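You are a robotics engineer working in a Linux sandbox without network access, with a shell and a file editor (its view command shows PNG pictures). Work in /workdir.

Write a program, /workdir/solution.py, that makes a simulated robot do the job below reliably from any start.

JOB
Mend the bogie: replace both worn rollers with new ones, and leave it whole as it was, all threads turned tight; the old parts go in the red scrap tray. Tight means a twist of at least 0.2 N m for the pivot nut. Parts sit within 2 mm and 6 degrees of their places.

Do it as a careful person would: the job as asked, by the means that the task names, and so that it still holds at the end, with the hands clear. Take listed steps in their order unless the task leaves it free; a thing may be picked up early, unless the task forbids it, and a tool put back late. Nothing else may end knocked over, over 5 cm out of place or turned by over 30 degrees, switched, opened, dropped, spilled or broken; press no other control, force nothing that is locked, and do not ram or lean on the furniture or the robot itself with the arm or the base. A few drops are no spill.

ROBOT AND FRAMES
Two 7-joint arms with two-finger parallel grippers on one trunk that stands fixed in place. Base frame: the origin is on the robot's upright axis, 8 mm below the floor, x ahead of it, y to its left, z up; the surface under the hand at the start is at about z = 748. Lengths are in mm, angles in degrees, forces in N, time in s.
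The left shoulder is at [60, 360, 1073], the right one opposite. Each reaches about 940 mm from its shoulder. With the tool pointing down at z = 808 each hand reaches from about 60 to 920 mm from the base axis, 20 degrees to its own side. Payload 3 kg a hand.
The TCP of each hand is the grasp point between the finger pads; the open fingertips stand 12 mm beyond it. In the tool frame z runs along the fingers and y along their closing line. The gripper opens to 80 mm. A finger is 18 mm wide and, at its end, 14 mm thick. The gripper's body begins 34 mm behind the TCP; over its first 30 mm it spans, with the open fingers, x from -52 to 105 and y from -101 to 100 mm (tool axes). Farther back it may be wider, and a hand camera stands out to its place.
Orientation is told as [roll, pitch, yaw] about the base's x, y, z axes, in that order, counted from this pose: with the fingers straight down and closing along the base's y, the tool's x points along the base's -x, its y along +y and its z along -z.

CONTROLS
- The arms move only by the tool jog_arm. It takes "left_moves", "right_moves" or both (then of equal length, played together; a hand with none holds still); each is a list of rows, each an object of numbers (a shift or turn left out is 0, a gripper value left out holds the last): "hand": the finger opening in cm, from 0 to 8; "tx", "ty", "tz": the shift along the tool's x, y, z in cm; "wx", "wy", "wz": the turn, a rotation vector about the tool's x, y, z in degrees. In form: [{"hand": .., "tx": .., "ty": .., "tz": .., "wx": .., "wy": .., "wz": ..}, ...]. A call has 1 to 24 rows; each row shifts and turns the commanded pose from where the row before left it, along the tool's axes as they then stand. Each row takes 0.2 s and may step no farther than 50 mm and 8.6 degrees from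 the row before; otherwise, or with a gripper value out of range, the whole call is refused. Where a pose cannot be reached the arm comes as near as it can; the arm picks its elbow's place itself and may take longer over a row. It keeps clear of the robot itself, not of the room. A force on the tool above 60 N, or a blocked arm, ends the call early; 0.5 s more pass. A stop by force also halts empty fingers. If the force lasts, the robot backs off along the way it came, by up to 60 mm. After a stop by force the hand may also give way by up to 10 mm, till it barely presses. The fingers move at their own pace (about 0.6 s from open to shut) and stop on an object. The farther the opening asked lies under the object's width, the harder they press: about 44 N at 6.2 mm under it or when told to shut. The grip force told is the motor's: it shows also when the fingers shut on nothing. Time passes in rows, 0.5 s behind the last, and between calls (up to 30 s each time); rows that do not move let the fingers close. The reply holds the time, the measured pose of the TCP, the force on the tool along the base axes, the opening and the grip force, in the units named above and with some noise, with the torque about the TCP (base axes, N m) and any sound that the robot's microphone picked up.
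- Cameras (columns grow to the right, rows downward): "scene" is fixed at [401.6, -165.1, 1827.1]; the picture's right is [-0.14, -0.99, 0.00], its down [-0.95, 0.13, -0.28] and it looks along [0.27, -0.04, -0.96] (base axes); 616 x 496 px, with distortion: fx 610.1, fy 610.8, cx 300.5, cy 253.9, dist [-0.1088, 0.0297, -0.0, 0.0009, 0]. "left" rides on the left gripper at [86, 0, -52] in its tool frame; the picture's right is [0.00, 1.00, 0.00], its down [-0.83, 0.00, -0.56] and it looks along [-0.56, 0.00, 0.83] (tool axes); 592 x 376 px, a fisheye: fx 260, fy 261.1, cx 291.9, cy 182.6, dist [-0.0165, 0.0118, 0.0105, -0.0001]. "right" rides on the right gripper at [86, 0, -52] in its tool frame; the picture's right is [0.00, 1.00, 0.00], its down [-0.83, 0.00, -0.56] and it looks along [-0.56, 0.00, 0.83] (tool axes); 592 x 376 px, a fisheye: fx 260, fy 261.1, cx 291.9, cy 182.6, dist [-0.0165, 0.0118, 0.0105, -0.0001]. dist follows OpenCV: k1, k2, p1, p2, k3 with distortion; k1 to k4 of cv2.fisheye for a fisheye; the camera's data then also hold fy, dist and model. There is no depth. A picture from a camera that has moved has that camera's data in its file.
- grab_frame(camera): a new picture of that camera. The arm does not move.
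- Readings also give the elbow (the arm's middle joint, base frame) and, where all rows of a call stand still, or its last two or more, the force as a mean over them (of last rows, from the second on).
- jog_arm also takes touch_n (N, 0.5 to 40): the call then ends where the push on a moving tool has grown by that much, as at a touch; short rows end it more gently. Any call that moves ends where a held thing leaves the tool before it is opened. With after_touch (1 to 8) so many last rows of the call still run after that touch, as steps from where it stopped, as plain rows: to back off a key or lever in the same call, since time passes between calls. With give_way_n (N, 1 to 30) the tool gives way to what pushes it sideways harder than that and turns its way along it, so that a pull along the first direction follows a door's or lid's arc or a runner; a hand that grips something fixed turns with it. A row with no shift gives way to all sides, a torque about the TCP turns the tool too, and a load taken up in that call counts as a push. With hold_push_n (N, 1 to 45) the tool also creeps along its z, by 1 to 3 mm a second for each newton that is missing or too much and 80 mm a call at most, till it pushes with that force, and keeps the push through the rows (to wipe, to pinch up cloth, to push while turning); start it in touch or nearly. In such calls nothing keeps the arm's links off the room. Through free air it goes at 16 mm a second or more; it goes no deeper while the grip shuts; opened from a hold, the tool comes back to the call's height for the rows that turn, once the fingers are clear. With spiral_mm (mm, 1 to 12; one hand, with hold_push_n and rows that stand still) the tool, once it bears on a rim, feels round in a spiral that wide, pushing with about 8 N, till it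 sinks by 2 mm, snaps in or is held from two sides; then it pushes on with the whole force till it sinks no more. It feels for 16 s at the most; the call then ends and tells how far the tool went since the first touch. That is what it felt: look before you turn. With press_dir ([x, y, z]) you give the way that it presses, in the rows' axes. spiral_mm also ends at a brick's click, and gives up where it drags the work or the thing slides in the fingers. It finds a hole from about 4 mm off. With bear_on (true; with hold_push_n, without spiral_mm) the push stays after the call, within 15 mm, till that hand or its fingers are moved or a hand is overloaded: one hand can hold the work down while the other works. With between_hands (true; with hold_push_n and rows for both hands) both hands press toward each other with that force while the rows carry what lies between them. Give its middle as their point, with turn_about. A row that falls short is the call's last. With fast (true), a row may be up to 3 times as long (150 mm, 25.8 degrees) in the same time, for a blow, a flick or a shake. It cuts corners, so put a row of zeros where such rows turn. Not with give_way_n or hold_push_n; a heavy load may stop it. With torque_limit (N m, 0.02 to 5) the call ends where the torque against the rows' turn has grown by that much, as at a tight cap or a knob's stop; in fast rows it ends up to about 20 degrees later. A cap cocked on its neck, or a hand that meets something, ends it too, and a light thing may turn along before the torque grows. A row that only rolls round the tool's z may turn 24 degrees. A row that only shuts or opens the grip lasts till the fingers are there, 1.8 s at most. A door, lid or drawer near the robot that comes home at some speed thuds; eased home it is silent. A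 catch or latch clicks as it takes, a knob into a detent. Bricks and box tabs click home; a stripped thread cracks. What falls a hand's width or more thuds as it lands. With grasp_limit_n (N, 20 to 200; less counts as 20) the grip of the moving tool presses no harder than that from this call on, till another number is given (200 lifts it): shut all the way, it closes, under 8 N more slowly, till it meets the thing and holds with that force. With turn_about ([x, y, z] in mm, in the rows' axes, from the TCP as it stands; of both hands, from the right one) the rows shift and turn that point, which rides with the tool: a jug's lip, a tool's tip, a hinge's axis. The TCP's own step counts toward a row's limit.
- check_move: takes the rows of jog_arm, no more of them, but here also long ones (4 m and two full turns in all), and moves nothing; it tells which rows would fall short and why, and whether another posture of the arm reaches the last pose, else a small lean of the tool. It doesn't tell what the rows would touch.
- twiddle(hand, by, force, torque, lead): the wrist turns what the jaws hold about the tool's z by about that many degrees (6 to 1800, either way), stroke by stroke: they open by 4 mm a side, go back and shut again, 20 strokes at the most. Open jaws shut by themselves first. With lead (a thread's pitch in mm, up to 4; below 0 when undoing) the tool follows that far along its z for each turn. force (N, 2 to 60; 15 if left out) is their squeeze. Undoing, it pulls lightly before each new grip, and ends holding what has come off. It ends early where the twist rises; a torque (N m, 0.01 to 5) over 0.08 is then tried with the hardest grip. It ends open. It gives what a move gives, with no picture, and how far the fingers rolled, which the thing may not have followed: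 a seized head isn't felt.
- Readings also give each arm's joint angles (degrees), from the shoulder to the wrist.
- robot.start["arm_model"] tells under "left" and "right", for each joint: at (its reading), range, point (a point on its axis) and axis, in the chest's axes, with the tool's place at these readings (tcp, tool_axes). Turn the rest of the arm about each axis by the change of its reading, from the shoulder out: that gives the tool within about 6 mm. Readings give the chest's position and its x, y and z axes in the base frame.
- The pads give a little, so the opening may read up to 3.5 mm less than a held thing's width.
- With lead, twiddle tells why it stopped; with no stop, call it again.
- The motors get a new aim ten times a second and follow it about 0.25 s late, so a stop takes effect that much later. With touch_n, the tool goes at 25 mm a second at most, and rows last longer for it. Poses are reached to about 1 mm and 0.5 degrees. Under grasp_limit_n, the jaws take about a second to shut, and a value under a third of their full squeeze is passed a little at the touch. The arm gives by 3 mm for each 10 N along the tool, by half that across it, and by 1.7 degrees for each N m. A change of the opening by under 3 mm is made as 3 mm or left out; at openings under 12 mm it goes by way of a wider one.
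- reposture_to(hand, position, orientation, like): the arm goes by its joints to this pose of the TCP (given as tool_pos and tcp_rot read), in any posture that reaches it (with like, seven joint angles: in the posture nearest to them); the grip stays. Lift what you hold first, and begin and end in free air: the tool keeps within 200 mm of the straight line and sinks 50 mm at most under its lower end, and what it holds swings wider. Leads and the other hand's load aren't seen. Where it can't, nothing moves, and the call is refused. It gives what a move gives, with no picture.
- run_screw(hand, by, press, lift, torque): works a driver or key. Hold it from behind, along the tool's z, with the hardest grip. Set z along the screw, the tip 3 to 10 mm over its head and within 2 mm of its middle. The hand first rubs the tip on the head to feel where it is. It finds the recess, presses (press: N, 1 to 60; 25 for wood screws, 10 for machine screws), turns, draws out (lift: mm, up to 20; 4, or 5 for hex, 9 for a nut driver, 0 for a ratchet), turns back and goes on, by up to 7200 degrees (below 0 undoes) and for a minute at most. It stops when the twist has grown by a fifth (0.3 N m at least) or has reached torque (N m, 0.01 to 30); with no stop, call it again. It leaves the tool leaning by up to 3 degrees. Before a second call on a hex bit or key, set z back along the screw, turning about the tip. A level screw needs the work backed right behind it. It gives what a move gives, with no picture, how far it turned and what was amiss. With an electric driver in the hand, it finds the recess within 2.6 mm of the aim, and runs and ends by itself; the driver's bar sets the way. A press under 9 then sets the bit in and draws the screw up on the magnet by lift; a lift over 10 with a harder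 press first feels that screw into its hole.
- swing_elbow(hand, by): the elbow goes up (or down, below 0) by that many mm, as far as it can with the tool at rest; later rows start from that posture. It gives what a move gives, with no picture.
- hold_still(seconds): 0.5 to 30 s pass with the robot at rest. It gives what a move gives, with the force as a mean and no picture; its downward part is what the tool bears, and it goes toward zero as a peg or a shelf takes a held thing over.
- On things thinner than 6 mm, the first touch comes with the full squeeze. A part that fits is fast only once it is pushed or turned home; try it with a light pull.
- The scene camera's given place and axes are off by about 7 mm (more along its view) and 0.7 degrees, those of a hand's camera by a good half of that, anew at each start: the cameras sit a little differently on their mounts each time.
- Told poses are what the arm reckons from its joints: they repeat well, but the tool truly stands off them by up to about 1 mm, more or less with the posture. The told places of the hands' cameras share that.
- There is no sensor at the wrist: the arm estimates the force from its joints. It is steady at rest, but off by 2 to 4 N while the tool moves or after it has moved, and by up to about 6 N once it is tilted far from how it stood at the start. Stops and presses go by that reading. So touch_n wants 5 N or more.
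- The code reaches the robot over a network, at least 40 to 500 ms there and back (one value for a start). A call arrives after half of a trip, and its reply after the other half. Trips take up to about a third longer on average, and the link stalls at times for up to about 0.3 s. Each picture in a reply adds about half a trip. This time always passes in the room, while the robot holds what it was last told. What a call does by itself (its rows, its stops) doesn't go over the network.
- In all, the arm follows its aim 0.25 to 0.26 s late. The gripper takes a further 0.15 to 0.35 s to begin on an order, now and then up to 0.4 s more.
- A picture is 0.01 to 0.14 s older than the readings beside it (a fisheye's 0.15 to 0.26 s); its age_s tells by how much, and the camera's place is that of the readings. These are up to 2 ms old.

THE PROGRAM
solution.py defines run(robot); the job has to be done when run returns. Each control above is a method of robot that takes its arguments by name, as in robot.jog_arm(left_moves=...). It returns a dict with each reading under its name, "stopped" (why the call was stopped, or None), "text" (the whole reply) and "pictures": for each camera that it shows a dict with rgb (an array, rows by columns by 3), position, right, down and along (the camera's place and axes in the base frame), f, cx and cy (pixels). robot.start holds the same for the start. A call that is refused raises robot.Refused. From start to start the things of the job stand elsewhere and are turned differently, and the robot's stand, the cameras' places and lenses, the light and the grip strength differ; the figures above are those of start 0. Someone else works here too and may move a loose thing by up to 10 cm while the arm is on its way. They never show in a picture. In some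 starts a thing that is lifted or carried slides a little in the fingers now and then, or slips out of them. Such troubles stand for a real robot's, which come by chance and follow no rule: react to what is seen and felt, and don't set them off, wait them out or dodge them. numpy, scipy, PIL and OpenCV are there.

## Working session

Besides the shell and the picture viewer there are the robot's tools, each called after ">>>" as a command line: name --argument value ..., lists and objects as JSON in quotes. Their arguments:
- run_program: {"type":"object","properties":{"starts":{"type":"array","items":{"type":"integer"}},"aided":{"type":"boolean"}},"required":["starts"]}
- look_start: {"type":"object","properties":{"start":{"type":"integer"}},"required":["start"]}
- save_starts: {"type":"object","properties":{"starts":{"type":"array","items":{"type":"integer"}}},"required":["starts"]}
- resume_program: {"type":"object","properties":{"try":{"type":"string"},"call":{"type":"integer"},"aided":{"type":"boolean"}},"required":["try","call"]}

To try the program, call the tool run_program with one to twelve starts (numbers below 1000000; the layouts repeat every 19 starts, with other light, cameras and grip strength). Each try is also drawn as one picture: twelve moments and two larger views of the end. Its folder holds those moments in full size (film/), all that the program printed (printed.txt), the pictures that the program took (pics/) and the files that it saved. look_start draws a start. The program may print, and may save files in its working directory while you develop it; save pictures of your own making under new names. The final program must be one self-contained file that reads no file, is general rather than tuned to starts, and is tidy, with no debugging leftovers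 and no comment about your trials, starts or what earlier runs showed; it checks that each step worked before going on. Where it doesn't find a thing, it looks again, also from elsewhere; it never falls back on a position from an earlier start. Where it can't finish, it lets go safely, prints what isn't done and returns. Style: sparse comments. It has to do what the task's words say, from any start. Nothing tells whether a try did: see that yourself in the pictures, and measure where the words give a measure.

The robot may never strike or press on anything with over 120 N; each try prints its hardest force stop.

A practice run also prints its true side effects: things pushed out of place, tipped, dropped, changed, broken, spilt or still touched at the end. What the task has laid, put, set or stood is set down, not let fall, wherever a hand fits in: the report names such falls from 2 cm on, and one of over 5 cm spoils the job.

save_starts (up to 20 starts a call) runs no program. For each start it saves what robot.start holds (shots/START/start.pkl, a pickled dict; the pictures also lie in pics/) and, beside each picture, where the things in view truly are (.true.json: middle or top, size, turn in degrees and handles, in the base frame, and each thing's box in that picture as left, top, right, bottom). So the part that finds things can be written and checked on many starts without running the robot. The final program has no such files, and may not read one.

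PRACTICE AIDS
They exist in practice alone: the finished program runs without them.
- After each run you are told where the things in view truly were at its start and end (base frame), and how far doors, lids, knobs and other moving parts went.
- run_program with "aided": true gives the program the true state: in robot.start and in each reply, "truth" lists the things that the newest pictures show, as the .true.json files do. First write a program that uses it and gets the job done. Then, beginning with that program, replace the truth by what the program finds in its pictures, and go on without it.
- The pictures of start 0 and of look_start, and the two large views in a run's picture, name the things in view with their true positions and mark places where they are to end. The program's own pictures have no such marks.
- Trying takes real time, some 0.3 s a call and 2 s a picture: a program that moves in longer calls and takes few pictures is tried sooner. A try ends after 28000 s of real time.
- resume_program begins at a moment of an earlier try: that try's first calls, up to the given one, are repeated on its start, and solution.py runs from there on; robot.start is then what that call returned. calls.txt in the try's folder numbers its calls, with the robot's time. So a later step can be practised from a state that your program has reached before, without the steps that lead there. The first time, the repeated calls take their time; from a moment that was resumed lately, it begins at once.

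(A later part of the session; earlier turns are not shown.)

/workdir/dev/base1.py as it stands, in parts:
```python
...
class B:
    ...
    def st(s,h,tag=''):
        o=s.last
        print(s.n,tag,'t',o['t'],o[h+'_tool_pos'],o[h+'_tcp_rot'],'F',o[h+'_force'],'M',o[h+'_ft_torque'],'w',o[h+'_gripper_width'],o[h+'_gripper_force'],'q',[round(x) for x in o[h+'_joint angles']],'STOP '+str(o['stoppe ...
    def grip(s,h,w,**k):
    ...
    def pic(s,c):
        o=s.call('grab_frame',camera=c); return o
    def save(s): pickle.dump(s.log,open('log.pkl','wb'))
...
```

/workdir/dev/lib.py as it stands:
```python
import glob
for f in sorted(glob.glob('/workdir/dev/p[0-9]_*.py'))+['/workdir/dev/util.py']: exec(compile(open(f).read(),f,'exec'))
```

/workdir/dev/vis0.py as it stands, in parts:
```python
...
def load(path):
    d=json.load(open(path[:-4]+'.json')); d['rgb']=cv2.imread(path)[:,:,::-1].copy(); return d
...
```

View /workdir/v/a.png

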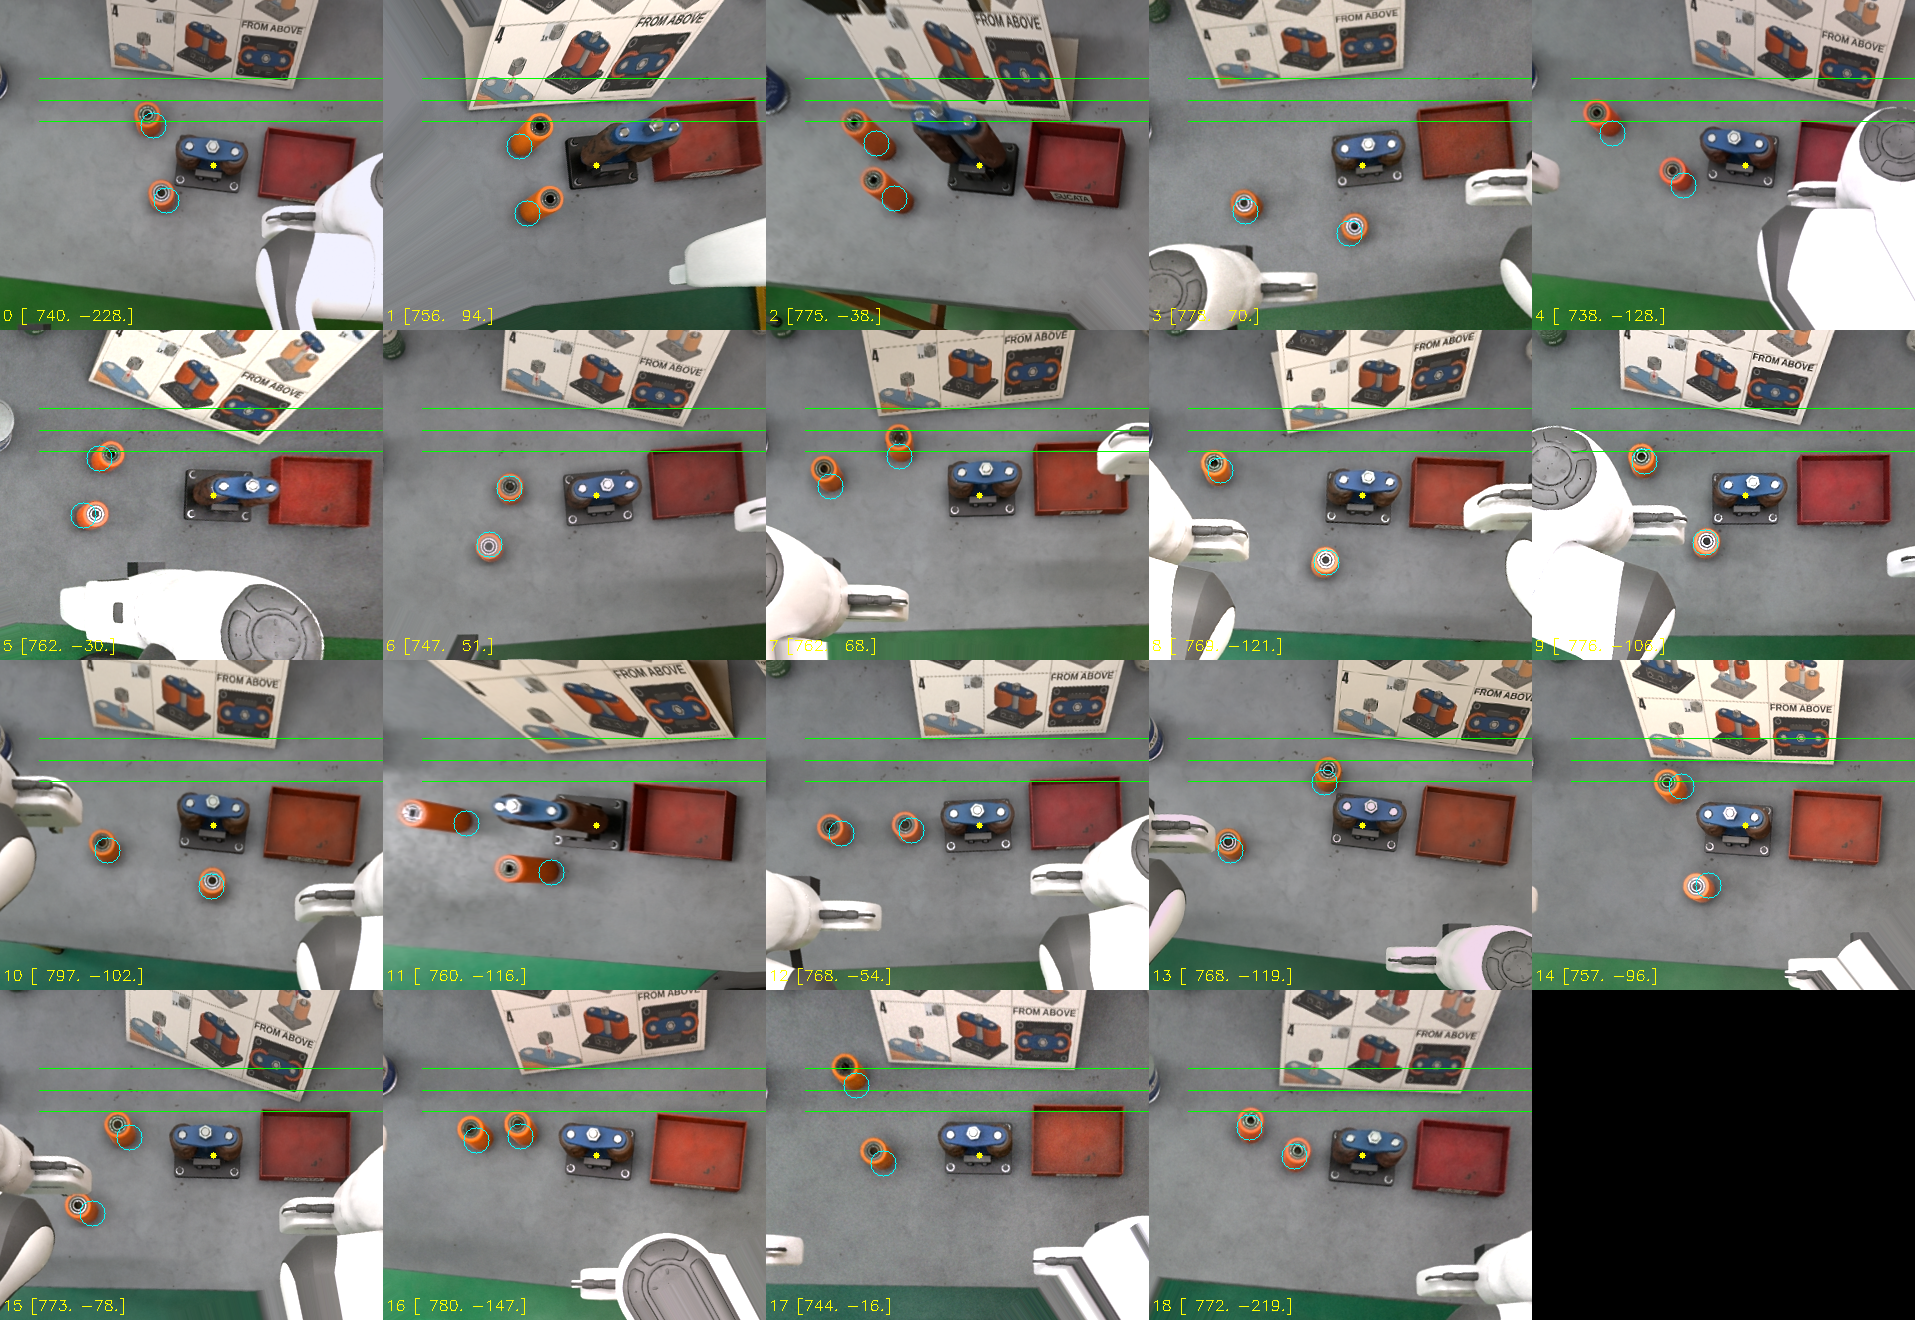

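```bash
cd /workdir; python3 - <<'E'
import pickle,numpy as np
for k in range(19):
    s=pickle.load(open(f'shots/{k}/start.pkl','rb'))
    print(k,s['left_tool_pos'],s['left_tcp_rot'],[round(q) for q in s['left_joint angles']],s['right_tool_pos'],s['right_tcp_rot'],[round(q) for q in s['right_joint angles']],s['chest position'])
E
grep -n "" runs/004_start0/printed.txt | cut -c1-190 | tail -32
```

```text
0 [334.4, 26.7, 1163.5] [0.0, 0.0, 0.0] [40, -23, 9, 129, 4, 74, 47] [527.8, -383.1, 1096.9] [0.0, 0.1, 0.0] [-3, -15, 0, 131, 0, 64, -3] [-0.0, 0.2, 1073.0]
1 [422.1, 318.7, 1140.7] [0.0, -0.2, -0.1] [3, -36, 3, 142, 2, 73, 5] [544.4, -187.7, 1150.9] [0.0, 0.0, 0.0] [14, -8, 6, 116, 1, 72, 19] [0.0, -0.1, 1073.0]
2 [632.6, 282.7, 1140.2] [0.0, 0.0, 0.0] [4, 3, 4, 104, 0, 72, 8] [549.2, -294.2, 1146.6] [0.0, 0.0, 0.0] [3, -12, 4, 121, 1, 71, 7] [-0.1, 0.0, 1072.9]
3 [499.6, 242.3, 1146.9] [0.0, 0.0, -0.1] [6, -19, 8, 127, 3, 71, 13] [629.7, -162.5, 1103.8] [0.0, 0.0, 0.0] [15, 8, 5, 103, -1, 69, 20] [0.1, 0.1, 1073.0]
4 [568.1, 144.4, 1115.1] [0.0, 0.1, 0.1] [18, -1, 5, 113, 0, 68, 23] [546.6, -351.5, 1062.2] [0.0, 0.0, 0.0] [1, -10, 0, 131, 0, 59, 1] [0.1, 0.1, 1073.0]
5 [557.0, 309.9, 1123.5] [0.0, 0.0, 0.0] [2, -10, 3, 122, 1, 68, 5] [581.8, -176.9, 1116.2] [0.0, 0.0, 0.0] [15, -1, 4, 113, 0, 68, 19] [0.0, -0.0, 1072.9]
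6 [421.8, 297.5, 1135.7] [0.0, 0.0, 0.0] [4, -35, 4, 142, 3, 72, 7] [626.2, -175.8, 1089.2] [0.1, 0.0, 0.0] [13, 7, 5, 106, -1, 66, 18] [-0.0, -0.0, 1073.0]
7 [449.5, 288.5, 1152.7] [0.0, 0.0, 0.0] [4, -30, 5, 136, 3, 74, 8] [659.1, -158.5, 1101.2] [0.0, 0.1, 0.1] [15, 14, 4, 96, -1, 70, 19] [-0.3, 0.0, 1072.8]
8 [548.1, 194.8, 1151.9] [0.0, 0.0, 0.0] [11, -8, 7, 116, 1, 72, 18] [590.0, -289.1, 1148.8] [0.0, 0.0, 0.0] [5, -5, 3, 113, 0, 72, 8] [0.1, 0.1, 1073.0]
9 [607.9, 132.0, 1140.3] [0.0, 0.0, 0.0] [18, 6, 5, 101, 0, 73, 23] [574.7, -363.6, 1063.4] [0.0, 0.1, 0.1] [-1, -5, 0, 126, 0, 60, 0] [0.1, 0.0, 1073.1]
10 [645.4, 168.8, 1134.9] [0.0, 0.0, -0.1] [14, 10, 5, 96, -1, 74, 19] [515.7, -320.5, 1131.0] [0.0, 0.1, 0.0] [0, -18, 4, 129, 2, 69, 4] [0.0, 0.1, 1073.0]
11 [643.2, 187.3, 1057.8] [-0.1, 0.0, 0.1] [12, 11, 5, 106, -1, 63, 17] [489.3, -321.2, 1094.4] [0.0, 0.0, 0.0] [0, -21, 5, 138, 2, 64, 4] [-0.0, 0.1, 1072.9]
12 [538.2, 177.3, 1105.6] [0.0, -0.1, 0.0] [16, -8, 5, 122, 1, 65, 20] [591.7, -233.2, 1074.1] [0.0, -0.1, 0.1] [9, 0, 4, 118, 0, 62, 13] [0.0, -0.2, 1073.0]
13 [633.7, 222.0, 1101.7] [0.0, 0.0, -0.1] [7, 6, 6, 106, -1, 68, 14] [468.3, -223.1, 1046.1] [0.0, 0.1, 0.0] [11, -19, 7, 142, 3, 56, 16] [0.0, -0.2, 1073.0]
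14 [547.9, 215.8, 1127.3] [0.0, 0.1, 0.0] [11, -9, 5, 120, 1, 69, 16] [450.1, -321.6, 1117.3] [0.0, 0.0, 0.0] [0, -30, 5, 141, 3, 68, 3] [0.0, -0.0, 1073.2]
15 [602.6, 181.8, 1071.9] [0.0, 0.0, 0.0] [12, 4, 6, 113, 0, 63, 18] [537.4, -292.4, 1116.9] [0.0, 0.1, 0.0] [4, -13, 4, 126, 1, 67, 7] [0.1, -0.1, 1072.9]
16 [660.1, 166.9, 1139.8] [0.0, 0.1, 0.0] [14, 13, 4, 92, -1, 76, 18] [482.5, -276.9, 1123.6] [0.0, 0.0, 0.0] [6, -23, 5, 134, 2, 68, 9] [-0.0, 0.2, 1072.7]
17 [496.5, 271.9, 1146.4] [0.0, -0.1, 0.0] [4, -21, 7, 129, 2, 71, 9] [483.7, -228.6, 1096.4] [0.0, 0.0, 0.0] [8, -19, 8, 135, 3, 64, 15] [-0.2, 0.1, 1073.1]
18 [425.5, 566.9, 1058.8] [0.0, 0.0, 0.0] [-30, -21, 0, 143, 0, 58, -30] [424.6, -308.1, 1138.5] [0.1, 0.0, 0.0] [2, -35, 5, 142, 3, 73, 5] [-0.1, -0.1, 1072.9]
1:   -> {'stopped': None, 't': 150.3, 'fingers rolled': -920.0, 'strokes': 6}
2:2  t 150.3 [739.4, -228.5, 882.2] [0.4, -0.3, -136.3] F [1.1, 0.3, 1.6] M [0.02, 0.14, 0.12] w 38.4 0.1 q [-20.4, 45.2, 38.9, 91.1, -33.3, 55.7, -194.1] 
3:   truth pivot nut [740.0, -228.0, 874.0] 104.0 0
4:   -> {'stopped': 'it has come off its thread and is still held', 't': 196.0, 'fingers rolled': -540.0, 'strokes': 4}
5:4  t 196.0 [739.5, -228.1, 890.7] [0.2, 0.1, -136.1] F [1.4, 0.9, -0.3] M [0.03, 0.15, -0.11] w 24.3 43.7 q [-20.7, 44.4, 39.3, 91.4, -32.4, 55.9, -194.8] STOP it has come off its thread a
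6:   truth pivot nut [739.0, -228.0, 881.0] -76.0 0
7:6 go [ 739.5 -228.1  905.7] t 197.3 [739.2, -228.0, 906.4] [0.2, 0.1, -136.1] F [-0.1, -0.2, -0.5] M [0.14, -0.01, -0.17] w 24.7 27.3 q [-21.2, 43.0, 40.0, 91.3, -31.6, 57.3, -195.2] 
8:   truth pivot nut [739.0, -228.0, 897.0] -76.0 0
9:8 go [ 739.5 -228.1  950.7] t 200.1 [739.5, -228.5, 916.4] [0.2, -0.1, -105.8] F [0.1, -0.3, -0.4] M [0.03, -0.03, 0.03] w 24.7 27.0 q [-41.0, 91.4, 97.6, 86.9, -92.0, 97.5, -208.5] 
10:   truth pivot nut [739.0, -228.0, 907.0] -46.0 1
11:10 go [ 799.5 -228.1  930.7] t 201.9 [739.2, -229.5, 916.5] [0.2, -0.1, -105.8] F [0.4, -0.3, -0.2] M [0.02, 0.07, 0.02] w 24.7 26.8 q [-41.2, 91.4, 97.5, 87.0, -92.0, 97.4, -208.6] 
12:   truth pivot nut [739.0, -229.0, 907.0] -46.0 1
13:12 go [ 570. -260.  930.] t 203.0 [739.2, -229.5, 916.5] [0.2, -0.1, -105.8] F [0.2, -0.2, -0.3] M [0.03, 0.05, 0.03] w 24.7 27.5 q [-41.2, 91.4, 97.5, 87.0, -92.0, 97.4, -208.6] 
14:13 go [ 570. -260.  775.] t 203.8 [739.2, -229.5, 916.4] [0.2, -0.1, -105.8] F [0.4, -0.6, -0.1] M [0.06, 0.07, 0.03] w 24.7 26.9 q [-41.2, 91.4, 97.5, 87.0, -92.0, 97.4, -208.6] 
15:17 go [ 570. -260.  750.] t 221.7 [717.8, -241.9, 892.2] [1.6, -0.6, -103.0] F [1.2, 2.0, 1.6] M [-0.21, 0.13, 0.15] w 24.7 27.2 q [-46.9, 89.6, 92.8, 95.0, -91.1, 92.5, -208.9] 
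16:   -> {'stopped': None, 't': 221.7}
17:18 grip 50 t 223.0 [717.7, -241.8, 892.2] [2.1, -0.6, -103.0] F [0.9, 1.5, 1.8] M [-0.15, 0.12, 0.13] w 49.8 0.1 q [-47.1, 89.5, 92.7, 95.5, -91.4, 92.1, -208.7] 
18:   truth pivot nut [398.0, -222.0, 727.0] 101.0 114
19:20 go [ 570. -260.  930.] t 224.1 [717.7, -241.8, 892.2] [2.1, -0.6, -103.0] F [0.8, 1.6, 1.9] M [-0.15, 0.1, 0.14] w 49.8 0.2 q [-47.1, 89.5, 92.7, 95.5, -91.4, 92.1, -208.7] 
```

```bash
cd /workdir; cat > dev/p1_geom.py <<'E'
"""Mends the bogie: nut and side plate off, worn rollers into the tray, new rollers on, plate and nut back."""
from collections import namedtuple
from itertools import product

import cv2
import numpy as np
from scipy.spatial.transform import Rotation

UP = np.array([0.0, 0.0, 1.0])
FINGERS_DOWN = np.diag([-1.0, 1.0, -1.0])


class Trouble(Exception):
    """A step did not work out as planned."""


class Pose(namedtuple("Pose", "p R")):
    def __matmul__(self, other):
        return Pose(self.p + self.R @ other.p, self.R @ other.R)

    def inverse(self):
        return Pose(-self.R.T @ self.p, self.R.T)

    def place(self, points):
        return points @ self.R.T + self.p

    def raised(self, dz):
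        return Pose(self.p + UP * dz, self.R)

    def at_height(self, z):
        return self.raised(z - self.p[2])


def vec(*values):
    return np.array(values, float)


def norm(v):
    return float(np.linalg.norm(v))


def apart(a, b):
    """Level distance between two poses."""
    return norm((a.p - b.p)[:2])


def wrap(angle, period=360):
    return (angle + period / 2) % period - period / 2


def turn(rotvec):
    return Rotation.from_rotvec(np.array(rotvec, float), degrees=True).as_matrix()


def rotvec(R):
    return Rotation.from_matrix(R).as_rotvec(degrees=True)


def spin(yaw):
    c, s = np.cos(np.radians(yaw)), np.sin(np.radians(yaw))
    return np.array([[c, -s, 0], [s, c, 0], [0, 0, 1]])


def bearing(v):
    return float(np.degrees(np.arctan2(v[1], v[0])))


def lean(R):
    """Angle between the z axis and the upright, whichever end is up."""
    return float(np.degrees(np.arccos(min(1.0, abs(R[2, 2])))))


def aim(yaw, tilt=0):
    """Tool axes with a level closing line; the fingers lean by tilt toward the heading yaw."""
    return spin(yaw) @ turn([0, -tilt, 0]) @ FINGERS_DOWN


def yaw_of(R):
    return bearing(R[:, 1]) - 90


def circle(radius, z=0.0, x=0.0, count=48):
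    a = np.arange(count) * 2 * np.pi / count
    return np.column_stack([x + radius * np.cos(a), radius * np.sin(a), np.full(count, z)])


def prism(outline, height):
    return np.vstack([outline + UP * height / 2, outline - UP * height / 2])


def lattice(*spans, step):
    """Points that fill a box, corners included."""
    return np.array(list(product(*(np.linspace(a, b, 1 + int(np.ceil(abs(b - a) / step))) for a, b in spans))))


E
cat > dev/p2_parts.py <<'E'
# Sizes in mm; heights are counted from the bench.
BENCH = 748.0
PIN_OFFSET = 48.0
ROLLER_SEAT = 38.0
PLATE_TOP = 109.0
STUD_TOP = 127.5
THREAD_LENGTH = 12.5
TRAY_HALF = vec(100, 75)
TRAY_FLOOR = 4.0
FINGERTIP = 12.3

# A part's z is along its hole. Rims are the edges of holes and hubs, (x, radius); width is what the jaws close on.
Part = namedtuple("Part", "name tone hull rims height width")
ROLLER_HULL = np.vstack([prism(circle(r), h) for r, h in ((29, 54), (28.2, 58), (26, 60))])
PLATE_OUTLINE = np.vstack([circle(17, x=-PIN_OFFSET), circle(17, x=PIN_OFFSET), [[0, 23, 0], [0, -23, 0]]])
TRAY_OUTLINE = np.array([[x, y, 0] for x in (-1, 1) for y in (-1, 1)]) * vec(*TRAY_HALF, 0)
PLATE = Part("side plate", "blue", prism(PLATE_OUTLINE, 10), ((-PIN_OFFSET, 9.7), (PIN_OFFSET, 9.7)), 10, 46)
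NEW = Part("new roller", "orange", ROLLER_HULL, ((0, 20.0),), 60, 58)
WORN = Part("worn roller", "brown", ROLLER_HULL, (), 60, 58)
NUT = Part("pivot nut", "steel", prism(circle(14.3, count=6), 15), ((0, 8.5),), 15, 25)
TRAY = Part("scrap tray", "red", prism(TRAY_OUTLINE, 36), (), 36, 150)

ON_SIDE = turn([90, 0, 0])


def rests(part, floor):
    """The ways in which a part may lie on a level surface, at the base frame's axis."""
    yaws = {PLATE.name: range(0, 180, 10), TRAY.name: range(0, 180, 10), NUT.name: range(0, 60, 15)}
    ways = [Pose(UP * (floor + part.height / 2), spin(yaw)) for yaw in yaws.get(part.name, [0])]
    if part not in (PLATE, TRAY):
        ways += [Pose(UP * (floor + part.width / 2), spin(yaw) @ ON_SIDE) for yaw in range(0, 180, 15)]
    return ways


def finger_boxes(opening):
    inner = opening / 2
    boxes = [((-10, 10), (inner, inner + 15), (-7, FINGERTIP)), ((-10, 10), (inner + 7, inner + 22), (-20, -7)),
             ((-11, 11), (inner + 8, inner + 28), (-34, -20))]
    return [(x, (side * y[0], side * y[1]), z) for x, y, z in boxes for side in (-1, 1)]


E
cat > dev/p3_vision.py <<'E'
def ramp(x, low, high):
    return np.clip((x - low) / (high - low), 0, 1)


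class View:
    """A picture with its camera. mount is the camera's measured offset from its told place."""

    def __init__(self, picture, mount):
        self.lens = picture
        self.mount = mount
        self.told = np.array(picture["position"], float)
        self.axes = Rotation.from_matrix(np.column_stack([picture[k] for k in ("right", "down", "along")])).as_matrix()
        self.fisheye = picture.get("model") == "fisheye"
        self.rgb = self.balanced(picture["rgb"])
        self.tones = {}
        self.open = np.zeros(self.rgb.shape[:2], np.uint8)
        self.open[3:-3, 3:-3] = 1
        if self.fisheye:
            v, u = np.indices(self.open.shape)
            self.open[np.hypot(u - picture["cx"], v - picture["cy"]) > 0.48 * self.open.shape[1]] = 0

    @staticmethod
    def balanced(rgb):
        """Scales the colours so that the grey bench reads 100."""
        x = cv2.blur(rgb, (5, 5))[::4, ::4].reshape(-1, 3).astype(float)
        x = x[(x.min(1) > 20) & (x.max(1) < 240)]
        if len(x) < 50:
            return rgb.astype(np.float32)
        chroma = np.log(x[:, [0, 2]] / x[:, [1]])
        grey, cast = x[:, 1] > 0, vec(-0.03, -0.08)
        for radius in (0.3, 0.2, 0.12, 0.08):
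            near = np.linalg.norm(chroma - cast, axis=1) < radius
            if near.sum() > 50:
                grey, cast = near, np.median(chroma[near], 0)
        white = np.exp([cast[0], 0, cast[1]]) * np.median(x[grey, 1])
        return (rgb * (100 / white)).astype(np.float32)

    def tone(self, name):
        """How much each pixel looks like the named colour, from 0 to 1."""
        if name not in self.tones:
            r, g, b = cv2.split(cv2.GaussianBlur(self.rgb, (0, 0), 0.7))
            warmth = (r - b) / (r + b + 10)
            hue = (g - b) / np.maximum(r - b, 1)
            light = np.log(r + g + b + 30)

            def standing_out():
                coarse = np.clip((light - 3.4) * 60, 0, 255).astype(np.uint8)
                return ramp(np.abs(light - 3.4 - cv2.medianBlur(coarse, 81) / 60), 0.03, 0.3)

            makers = {
                "blue": lambda: ramp(-warmth, 0, 0.35),
                "orange": lambda: ramp(warmth, 0.1, 0.65) * ramp(hue, 0.08, 0.24) * ramp(-hue, -0.7, -0.52),
                "brown": lambda: ramp(warmth, 0.05, 0.25) * ramp(hue, 0.12, 0.26) * ramp(-r, -110, -80),
                "red": lambda: ramp(warmth, 0.08, 0.35) * ramp(-hue, -0.4, -0.25),
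                "steel": lambda: standing_out() * ramp(-np.abs(warmth), -0.35, -0.2),
                "shade": lambda: np.dstack([2.5 * light, 2.5 * warmth]),
            }
            self.tones[name] = makers[name]().astype(np.float32)
        return self.tones[name]

    def frame(self, mount=None):
        mount = self.mount if mount is None else mount
        return Pose(self.told + self.axes @ mount[:3], self.axes @ turn(mount[3:]))

    def project(self, points, mount=None):
        eye, axes = self.frame(mount)
        c = (points - eye) @ axes
        k = self.lens["dist"]
        r = np.hypot(c[..., 0], c[..., 1]) + 1e-9
        if self.fisheye:
            a = np.minimum(np.arctan2(r, c[..., 2]), 1.6)
            bent = a * np.polyval([k[3], k[2], k[1], k[0], 1], a * a)
        else:
            a = np.minimum(r / np.maximum(c[..., 2], 1e-6), 1.2)
            bent = a * np.polyval([k[4], k[1], k[0], 1], a * a)
        return np.stack([self.lens["cx"] + self.lens["f"] * bent * c[..., 0] / r,
                         self.lens["cy"] + self.lens["fy"] * bent * c[..., 1] / r], -1)

    def hide(self, points, margin=4):
        """Marks where a convex body stands in front of the scene."""
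        outline = cv2.convexHull(np.rint(self.project(points)).astype(np.int32))
        cv2.fillConvexPoly(self.open, outline, 0)
        cv2.polylines(self.open, [outline], True, 0, 2 * margin)

    def sample(self, image, uv, how=cv2.INTER_LINEAR):
        flat = uv.reshape(-1, uv.shape[-2], 2).astype(np.float32)
        values = cv2.remap(image, flat, None, how, borderMode=cv2.BORDER_REPLICATE)
        return values.reshape(uv.shape[:-1] + image.shape[2:])

    def shows(self, uv):
        return self.sample(self.open, uv, cv2.INTER_NEAREST) > 0


def contour(part, pose, view, count=100):
    """Points of the part's visible edges (part frame) and their normals in the picture, out of the material."""
    eye = pose.inverse().place(view.frame().p)
    rays = part.hull - eye
    ahead = -eye / norm(eye)
    across = np.linalg.svd(ahead[None])[2][1:]
    flat = (rays @ across.T) / np.maximum(rays @ ahead, 1)[:, None]
    order = cv2.convexHull((flat * 1000).astype(np.float32), returnPoints=False)[:, 0]
    order = np.append(order, order[0])
    length = np.append(0, np.cumsum(np.linalg.norm(np.diff(flat[order], axis=0), axis=1)))

    def along(shift):
        s = (np.arange(count) + shift) * length[-1] / count
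        return np.column_stack([np.interp(s, length, c) for c in part.hull[order].T])

    loops = [(along(0.5), along(0.6), np.zeros(3), 1)]
    if abs(eye[2]) > part.height / 2 + 0.25 * norm(eye):
        z = np.sign(eye[2]) * part.height / 2
        for x, radius in part.rims:
            dense = circle(radius, z, x, 10 * (count // 4))
            loops.append((dense[::10], dense[1::10], vec(x, 0, z), -1))
    points, normals = [], []
    for here, onward, middle, sign in loops:
        a, b, c = (view.project(pose.place(q)) for q in (here, onward, middle))
        n = (b - a)[:, ::-1] * [1, -1]
        n /= np.linalg.norm(n, axis=1, keepdims=True) + 1e-12
        points.append(here)
        normals.append(n * sign * np.sign(np.sum(n * (a - c))))
    return np.vstack(points), np.vstack(normals)


def find_edges(part, pose, view, span):
    """Seeks the part's edge within span px of each contour point; also counts the points that are in sight."""
    points, normals = contour(part, pose, view)
    uv = view.project(pose.place(points))
    offsets = np.arange(-span - 3, span + 3.01, 0.5)
    line = uv[:, None] + offsets[:, None] * normals[:, None]
    side = normals[:, None, ::-1] * [1, -1]
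    shiny = part.tone == "steel"
    image = view.tone("shade" if shiny else part.tone)
    profile = np.mean([view.sample(image, line + k * side) for k in (-1.2, 0, 1.2)], 0)
    s = np.arange(-3, 3.01, 0.5)
    kernel = -s * np.exp(-s * s / 3.5)
    step = cv2.filter2D(profile, -1, kernel[None] / kernel[:6].sum())[:, 6:-6]
    if shiny:
        step = np.linalg.norm(step, axis=2)
        step = step / (0.6 + step)
    offsets = offsets[6:-6]
    best = np.argmax(step * (1 - 0.4 * (offsets / span) ** 2), 1).clip(1, len(offsets) - 2)
    before, peak, after = (step[np.arange(len(best)), best + k] for k in (-1, 0, 1))
    shift = offsets[best] + 0.5 * np.clip((before - after) / np.minimum(2 * (before - 2 * peak + after), -1e-6), -1, 1)
    shown = view.shows(uv)
    found = shown & (peak > 0.2) & (np.abs(shift) < span - 0.4)
    return points[found], normals[found], (uv + shift[:, None] * normals)[found], shown.sum()


def agreement(part, pose, views):
    """Share of the part's contour that meets an edge in the pictures."""
    hits = total = 0
    for view in views:
        within = 1 + 0.3 * view.lens["f"] / norm(view.told - pose.p)
        points, normals, edges, count = find_edges(part, pose, view, within + 2)
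        hits += np.sum(np.abs(np.sum((view.project(pose.place(points)) - edges) * normals, 1)) < within)
        total += count
    return hits / max(total, 40)


def fit(part, pose, views, freedom, axes=np.eye(3), spans=(8, 5, 3, 3), calibrate=False):
    """Fits the part's contour to the pictures. freedom: likely shifts (mm) and turns (degrees) about axes.

    With calibrate, the mount of the one camera that took them is measured as well.
    """
    spread = np.concatenate([np.maximum(freedom, 1e-3), vec(3, 3, 3, 0.4, 0.4, 0.4)])[:12 if calibrate else 6]
    x = np.concatenate([np.zeros(6), views[0].mount])[:len(spread)]

    def placed(x):
        return Pose(pose.p + axes @ x[:3], turn(axes @ x[3:6]) @ pose.R)

    def misses(x, edges):
        guess, mount = placed(x), x[6:] if calibrate else None
        return np.concatenate([np.sum((view.project(guess.place(points), mount) - seen) * normals, 1)
                               for view, (points, normals, seen, _) in zip(views, edges)])

    for span in spans:
        edges = [find_edges(part, placed(x), view, span) for view in views]
        r = misses(x, edges)
        J = np.column_stack([(misses(x + d, edges) - r) / 0.01 for d in 0.01 * np.eye(len(x))])
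        change = np.zeros(len(x))
        for scale in (span / 2, span / 4, span / 6, span / 6):
            weight = 0.5 / (1 + ((r + J @ change) / scale) ** 2)
            change = -np.linalg.solve((J.T * weight) @ J + np.diag(spread ** -2.0),
                                      (J.T * weight) @ r + x / spread ** 2)
        x = x + change
        if calibrate:
            views[0].mount[:] = x[6:]
    return placed(x)


def contrast(part, pose, views, shifts=np.zeros((1, 3))):
    """How much more of the part's colour lies just inside its outline than just outside, for each shift."""
    total = count = 0
    for view in views:
        points, normals = contour(part._replace(rims=()), pose, view, 48)
        uv = view.project(pose.place(points) + shifts[:, None])
        reach = normals * max(2, min(part.width / 9, 6) * view.lens["f"] / norm(view.told - pose.p))
        inside, outside = (view.sample(view.tone(part.tone), uv + k * reach) for k in (-1, 1))
        shown = view.shows(uv)
        total, count = total + np.sum((inside - outside) * shown, 1), count + shown.sum(1)
    return total / np.maximum(count, 30)


def blobs(part, views, centre, half, z, most=6):
    """Places at the height z where the pictures show much of the part's colour."""
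    step = part.width / 8
    xs, ys = (np.arange(c - h, c + h, step) for c, h in zip(centre, half))
    points = np.stack([*np.meshgrid(xs, ys, indexing="ij"), np.full((len(xs), len(ys)), z)], -1)
    total = count = 0
    for view in views:
        uv = view.project(points)
        total, count = total + view.sample(view.tone(part.tone), uv) * view.shows(uv), count + view.shows(uv)
    mean = (total / np.maximum(count, 1)).astype(np.float32)
    heat = cv2.GaussianBlur(mean, (0, 0), 3) - 0.8 * cv2.GaussianBlur(mean, (0, 0), 9)
    peaks = (heat == cv2.dilate(heat, np.ones((7, 7)))) & (heat > 0.05)
    return points[peaks][np.argsort(-heat[peaks])[:most]]


def search(part, views, ways, centre, half, loose_z=0.0):
    """Poses at which the pictures show the part lying in one of the given ways, the likeliest first."""
    size = 2 * np.linalg.norm(part.hull[:, :2], axis=1).max()
    shifts = lattice((-size / 4, size / 4), (-size / 4, size / 4), (0, 0), step=size / 24)
    found = []
    for seed in blobs(part, views, centre, half, np.median([way.p[2] for way in ways])):
        guesses = [Pose(vec(seed[0], seed[1], way.p[2]), way.R) for way in ways]
        scores = np.array([contrast(part, guess, views, shifts) for guess in guesses])
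        options = []
        for k in np.argsort(-scores.max(1))[:3]:
            if scores[k].max() > 0.15:
                guess = Pose(guesses[k].p + shifts[scores[k].argmax()], guesses[k].R)
                pose = fit(part, guess, views, [10, 10, loose_z, 0, 0, 10])
                options.append((agreement(part, pose, views), contrast(part, pose, views)[0], pose))
        if options:
            found.append(max(options, key=lambda option: option[0] * option[1]))
    return sorted(found, key=lambda option: -option[0] * option[1])


E
rm dev/p2_vision.py
cat > dev/util.py <<'E'
import pickle,json,glob,time
def draw(view,items,sc=2,mask=False):
    im=np.ascontiguousarray(view.lens['rgb'][:,:,::-1]).copy()
    im=np.clip(im*(120/np.median(im)),0,255).astype(np.uint8)
    if mask: im[view.open==0]=im[view.open==0]//2+np.array([60,0,60],np.uint8)
    im=cv2.resize(im,None,fx=sc,fy=sc,interpolation=cv2.INTER_CUBIC)
    for part,pose in items:
        P,n=contour(part,pose,view); uv=(view.project(pose.place(P))+0.5)*sc-0.5
        for u in uv: cv2.circle(im,tuple(int(round(x)) for x in u),1 if sc>1 else 0,(0,255,0),-1)
    return im
def crop(im,view,p,w,h,sc=2):
    u,v=(view.project(p)*sc).astype(int); u=np.clip(u,w//2,im.shape[1]-w//2); v=np.clip(v,h//2,im.shape[0]-h//2)
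    return im[v-h//2:v+h//2,u-w//2:u+w//2].copy()
def label(im,t):
    cv2.putText(im,t,(3,14),0,0.5,(0,0,0),3); cv2.putText(im,t,(3,14),0,0.5,(0,255,255),1); return im
def sheet(ims,cols,path='v/a.png'):
    ims=list(ims)
    while len(ims)%cols: ims.append(ims[0]*0)
    cv2.imwrite(path,np.vstack([np.hstack(ims[k:k+cols]) for k in range(0,len(ims),cols)]))
def pics(run):
    L=pickle.load(open(run+'/log.pkl','rb')); out=[]; last=None
    for n,k,o in L:
        if n=='grab_frame': out.append((k['camera'],o['pictures'][k['camera']],o.get('truth'),last))
        elif 'left_tool_pos' in o: last=o
    return out
def truths(ps,name):
    T={}
    for p in ps:
        for t in p[2]:
            if t['name']==name: T[tuple(t.get('centre',t.get('top')))]=t
    return list(T.values())
def tool(last,h): return Pose(np.array(last[h+'_tool_pos']),Rotation.from_euler('xyz',last[h+'_tcp_rot'],degrees=True).as_matrix()@FINGERS_DOWN)
def mkview(p,M):
    v=View(p[1],M[p[0]])
    if p[0]!='scene':
        t=tool(p[3],p[0])
        for box in finger_boxes(p[3][p[0]+'_gripper_width'])+[((-20,20),(y,y+17),(-45,-34)) for y in range(-102,102,17)]: v.hide(t.place(lattice(*box,step=200)))
    return v
np.set_printoptions(precision=2,suppress=True,linewidth=200)
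E
sed -i 's/if part not in (PLATE, TRAY):/if part.name not in (PLATE.name, TRAY.name):/' dev/p2_parts.py
cat > dev/t.py <<'E'
from lib import *
ims=[]
for run in sorted(glob.glob('runs/009_*')):
    ps=pics(run); t=truths(ps,'side plate')[0]; M={c:np.zeros(6) for c in('left','right','scene')}
    V=[mkview(p,M) for p in ps]; T=t['centre'][2]-104
    t0=time.time()
    ways=[w for dz in (-15,-5,5) for w in rests(PLATE,BENCH+99+dz)]
    r=search(PLATE,V[:2],ways,(750,0),(300,600),loose_z=10)
    print(run,'plate',[(round(a,2),round(c,2),p.p-t['centre'],round(wrap(bearing(p.R[:,0])-t['yaw'],180),1)) for a,c,p in r[:3]],'%.1f'%(time.time()-t0))
    pose=r[0][2]
    main=V[6:13]; h=ps[6][0]
    f=fit(PLATE,pose,main[:1],[10,10,5,0,0,5],spans=(20,14,8,5))
    f=fit(PLATE,f,main,[20,20,20,0,0,10],spans=(20,14,8,5,3,3),calibrate=True)
    print('   ',h,'dp',f.p-t['centre'],'dyaw %.2f'%wrap(bearing(f.R[:,0])-t['yaw'],180),'mount',M[h],'agr %.2f'%agreement(PLATE,f,main))
    f=fit(PLATE,f.at_height(t['centre'][2]),main,[20,20,0,0,0,10],spans=(8,5,3,3),calibrate=True)
    print('   ',h,'dp',f.p-t['centre'],'dyaw %.2f'%wrap(bearing(f.R[:,0])-t['yaw'],180),'mount',M[h],'agr %.2f'%agreement(PLATE,f,main))
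    o=ps[3][0]; fit(PLATE,f,V[3:5],[0.3,0.3,0.3,0,0,0],spans=(14,8,5,3,3),calibrate=True); print('   helper',M[o],'agr %.2f'%agreement(PLATE,f,V[3:5]))
    items=[(PLATE,f)]
    for part,nm in ((NEW,'new roller'),(TRAY,'red steel tray')):
        t0=time.time(); r=search(part,V[:2],rests(part,T),(750,0),(300,600)); tt=np.array([x['centre'] for x in truths(ps,nm)])
        print('   ',nm,[(round(a,2),round(c,2),min(p.p-tt,key=norm).round(1),round(lean(p.R))) for a,c,p in r[:4]],'%.1f'%(time.time()-t0))
        items+=[(part,x[2]) for x in r[:2 if part is NEW else 1]]
    ims+=[draw(v,items,1,True) for v in (V[0],V[1],V[7])]
sheet(ims[:12],3)
E
python3 dev/t.py | sed 's/np.float64//g; s/array//g'
```

```text
runs/009_start1 plate [((0.51), (0.59), ([ 4.75, -7.51, -9.03]), -1.2), ((0.41), (0.2), ([-23.26, 413.66,  16.41]), 45.3), ((0.28), (0.21), ([-346.34, -590.31,   14.06]), 85.4)] 0.6
    left dp [ 1.2  -0.11  3.1 ] dyaw 0.30 mount [-0.51  0.91  5.03 -0.18  0.18 -0.16] agr 0.87
    left dp [ 1.14 -0.09  0.  ] dyaw 0.39 mount [-0.91 -1.61  7.94 -0.38  0.3  -0.22] agr 0.85
   helper [ 4.4   3.27 -9.89  0.34  0.47 -0.16] agr 0.87
    new roller [((0.62), (0.61), ([ 1.8, -0.3,  0. ]), 0), ((0.57), (0.55), ([ 5.4, -0.2,  0. ]), 0), ((0.36), (0.26), ([  -6.9, -187.1,    0. ]), 0), ((0.28), (0.19), ([ 155.9, -831.7,   -1. ]), 90)] 0.3
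    red steel tray [((0.57), (0.72), ([1. , 1.1, 0. ]), 0), ((0.16), (0.18), ([244.8, 248.1,   0. ]), 0)] 0.1
runs/009_start10 plate [((0.63), (0.58), ([ 5.62,  1.56, -1.3 ]), 1.3), ((0.28), (0.5), ([-126.63,  667.58,  -17.64]), 0.9), ((0.16), (0.38), ([-331.95,  394.56,   -4.67]), -2.2)] 0.6
    right dp [-0.5  -0.18 -2.43] dyaw 0.18 mount [ 1.16  3.26 -7.01 -0.32  0.14 -0.2 ] agr 0.84
    right dp [-0.48 -0.25 -0.  ] dyaw 0.07 mount [ 1.18  5.21 -8.98 -0.18  0.12 -0.13] agr 0.83
   helper [-1.06 -5.37 -1.25 -0.35 -0.12  0.1 ] agr 0.91
    new roller [((0.86), (0.83), ([-0.3,  1.3,  0. ]), 0), ((0.76), (0.77), ([-0.7,  1.5,  0. ]), 0), ((0.27), (0.33), ([  81.2, -287.7,   -1. ]), 90), ((0.26), (0.31), ([ 226.3, -539.2,   -1. ]), 90)] 0.3
    red steel tray [((0.82), (0.77), ([-1.2, -0.1, -0. ]), 0)] 0.1
runs/009_start13 plate [((0.81), (0.74), ([ 6.81, -5.61, -3.91]), -0.3), ((0.25), (0.29), ([-126.68,  646.82,   14.08]), 5.8), ((0.23), (0.26), ([-183.89,  705.97,    6.56]), -88.8)] 0.6
    right dp [-0.5   0.4  -0.49] dyaw 0.37 mount [  4.04  -2.06 -11.16  -0.01   0.19  -0.25] agr 0.87
    right dp [-0.5   0.39 -0.  ] dyaw 0.34 mount [  4.05  -1.66 -11.56   0.02   0.19  -0.22] agr 0.87
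   helper [-0.11 -0.55 -4.23 -0.28  0.24  0.45] agr 0.93
    new roller [((0.92), (0.54), ([ 8. , -4.2,  0. ]), 0), ((0.66), (0.68), ([2.4, 0.5, 0. ]), 0), ((0.27), (0.19), ([-161.7, -371.2,   -1. ]), 90), ((0.25), (0.2), ([ -83.8, -125.6,   -1. ]), 90)] 0.2
    red steel tray [((0.83), (0.77), ([ 1.6, -0.1, -0. ]), 0)] 0.1
runs/009_start17 plate [((0.52), (0.57), ([-1.25, -6.39,  1.67]), 3.2), ((0.21), (0.35), ([-176.06,  584.34,    3.18]), -87.9), ((0.22), (0.34), ([-167.09,  594.11,   -7.66]), -88.2)] 0.6
    right dp [ 0.27 -0.4  -0.17] dyaw 0.61 mount [-1.43  2.58 -2.19 -0.31  0.39 -0.16] agr 0.87
    right dp [ 0.27 -0.4  -0.  ] dyaw 0.60 mount [-1.44  2.72 -2.33 -0.3   0.39 -0.16] agr 0.87
   helper [-0.63  2.29  6.43  0.13  0.09  0.04] agr 0.93
    new roller [((0.74), (0.78), ([0.5, 0.3, 0. ]), 0), ((0.55), (0.73), ([1.8, 1.3, 0. ]), 0), ((0.26), (0.29), ([  35.9, -246.7,   -1. ]), 90), ((0.26), (0.26), ([ 150.3, -737.3,   -1. ]), 90)] 0.2
    red steel tray [((0.86), (0.77), ([ 1.2, -0.1,  0. ]), 0), ((0.19), (0.16), ([  97. , -380.8,    0. ]), 0)] 0.1
runs/009_start2 plate [((0.77), (0.75), ([ 3.47, -2.95, -6.51]), -0.0), ((0.47), (0.32), ([ 71.45, -40.07,  23.7 ]), 74.9), ((0.23), (0.21), ([  45.28, -116.16,   11.62]), 11.0)] 0.6
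    right dp [ 0.4   0.01 -0.54] dyaw -0.17 mount [ 1.42 -0.16 -5.62 -0.26  0.27 -0.15] agr 0.89
    right dp [ 0.4   0.01 -0.  ] dyaw -0.17 mount [ 1.39  0.29 -6.1  -0.22  0.27 -0.16] agr 0.89
   helper [-1.48  0.56  0.06 -0.49  0.16  0.03] agr 0.92
    new roller [((0.72), (0.72), ([1.4, 0.2, 0. ]), 0), ((0.69), (0.71), ([3.5, 2.1, 0. ]), 0), ((0.27), (0.21), ([ 105.4, -219.9,   -1. ]), 90), ((0.32), (0.16), ([  -5.5, -163.8,   -1. ]), 90)] 0.2
    red steel tray [((0.8), (0.78), ([ 1.1, -0.4, -0. ]), 0)] 0.1
runs/009_start3 plate [((0.72), (0.66), ([  4.95,   7.3 , -11.21]), 0.1), ((0.41), (0.28), ([151.04,   4.96,  10.19]), 39.7), ((0.3), (0.29), ([-33.99, 474.59,  17.9 ]), -57.1)] 0.6
    left dp [-0.83 -0.21  0.38] dyaw -0.55 mount [ 2.31 -2.63  0.95 -0.48  0.13 -0.  ] agr 0.88
    left dp [-0.84 -0.21  0.  ] dyaw -0.55 mount [ 2.29 -2.98  1.28 -0.52  0.13 -0.  ] agr 0.89
   helper [-2.56 -0.64 -6.08 -0.59 -0.01  0.15] agr 0.92
    new roller [((0.85), (0.84), ([-0.6, -1.8,  0. ]), 0), ((0.79), (0.84), ([ 1.8, -1.2,  0. ]), 0), ((0.4), (0.31), ([200.8, -43.8,   0. ]), 0), ((0.28), (0.23), ([ 154.7, -325.3,   -1. ]), 90)] 0.3
    red steel tray [((0.88), (0.79), ([-0.6, -2.2,  0. ]), 0)] 0.1
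runs/009_start5 plate [((0.65), (0.71), ([1.86, 0.07, 3.91]), 3.0), ((0.23), (0.29), ([-169.38,  591.94,   -6.28]), -88.5), ((0.25), (0.19), ([ -4.65, 499.07,  15.43]), 7.2)] 0.6
    right dp [-0.1   0.57 -0.02] dyaw 0.21 mount [ 0.31 -1.96 -3.59  0.06 -0.18  0.  ] agr 0.88
    right dp [-0.1   0.57 -0.  ] dyaw 0.21 mount [ 0.31 -1.94 -3.61  0.06 -0.18  0.  ] agr 0.88
   helper [-0.39 -2.77 -3.23 -0.    0.09  0.32] agr 0.92
    new roller [((0.58), (0.68), ([ 1.6, -2. ,  0. ]), 0), ((0.56), (0.65), ([ 1.4, -2.2,  0. ]), 0), ((0.29), (0.2), ([ -51.5, -283.3,   -1. ]), 90), ((0.28), (0.19), ([ -39.7, -171.9,   -0. ]), 0)] 0.2
    red steel tray [((0.67), (0.69), ([-0.6,  0.2,  0. ]), 0)] 0.1
runs/009_start6 plate [((0.61), (0.72), ([-3.83,  0.55,  7.6 ]), 0.2), ((0.39), (0.33), ([ -4.56, 425.77,  11.34]), 43.1), ((0.35), (0.28), ([-13.31, 421.98,  15.45]), 34.8)] 0.5
    left dp [-0.55  0.2   1.34] dyaw 0.05 mount [-0.19 -0.5   3.04  0.18  0.42  0.23] agr 0.88
    left dp [-0.57  0.21  0.  ] dyaw 0.01 mount [-0.31 -1.61  4.25  0.08  0.45  0.27] agr 0.88
   helper [-0.23 -3.57  4.14 -0.55 -0.24 -0.23] agr 0.93
    new roller [((0.69), (0.65), ([2.6, 0.9, 0. ]), 0), ((0.65), (0.6), ([ 1.3,  0.4, -0. ]), 0), ((0.34), (0.3), ([ 142.4, -836. ,   -1. ]), 90), ((0.28), (0.3), ([ 133.4, -831.8,   -1. ]), 90)] 0.3
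    red steel tray [((0.63), (0.75), ([ 1.9, -0.1, -0. ]), 0), ((0.19), (0.17), ([-56.3, 485.9,   0. ]), 0)] 0.1
```

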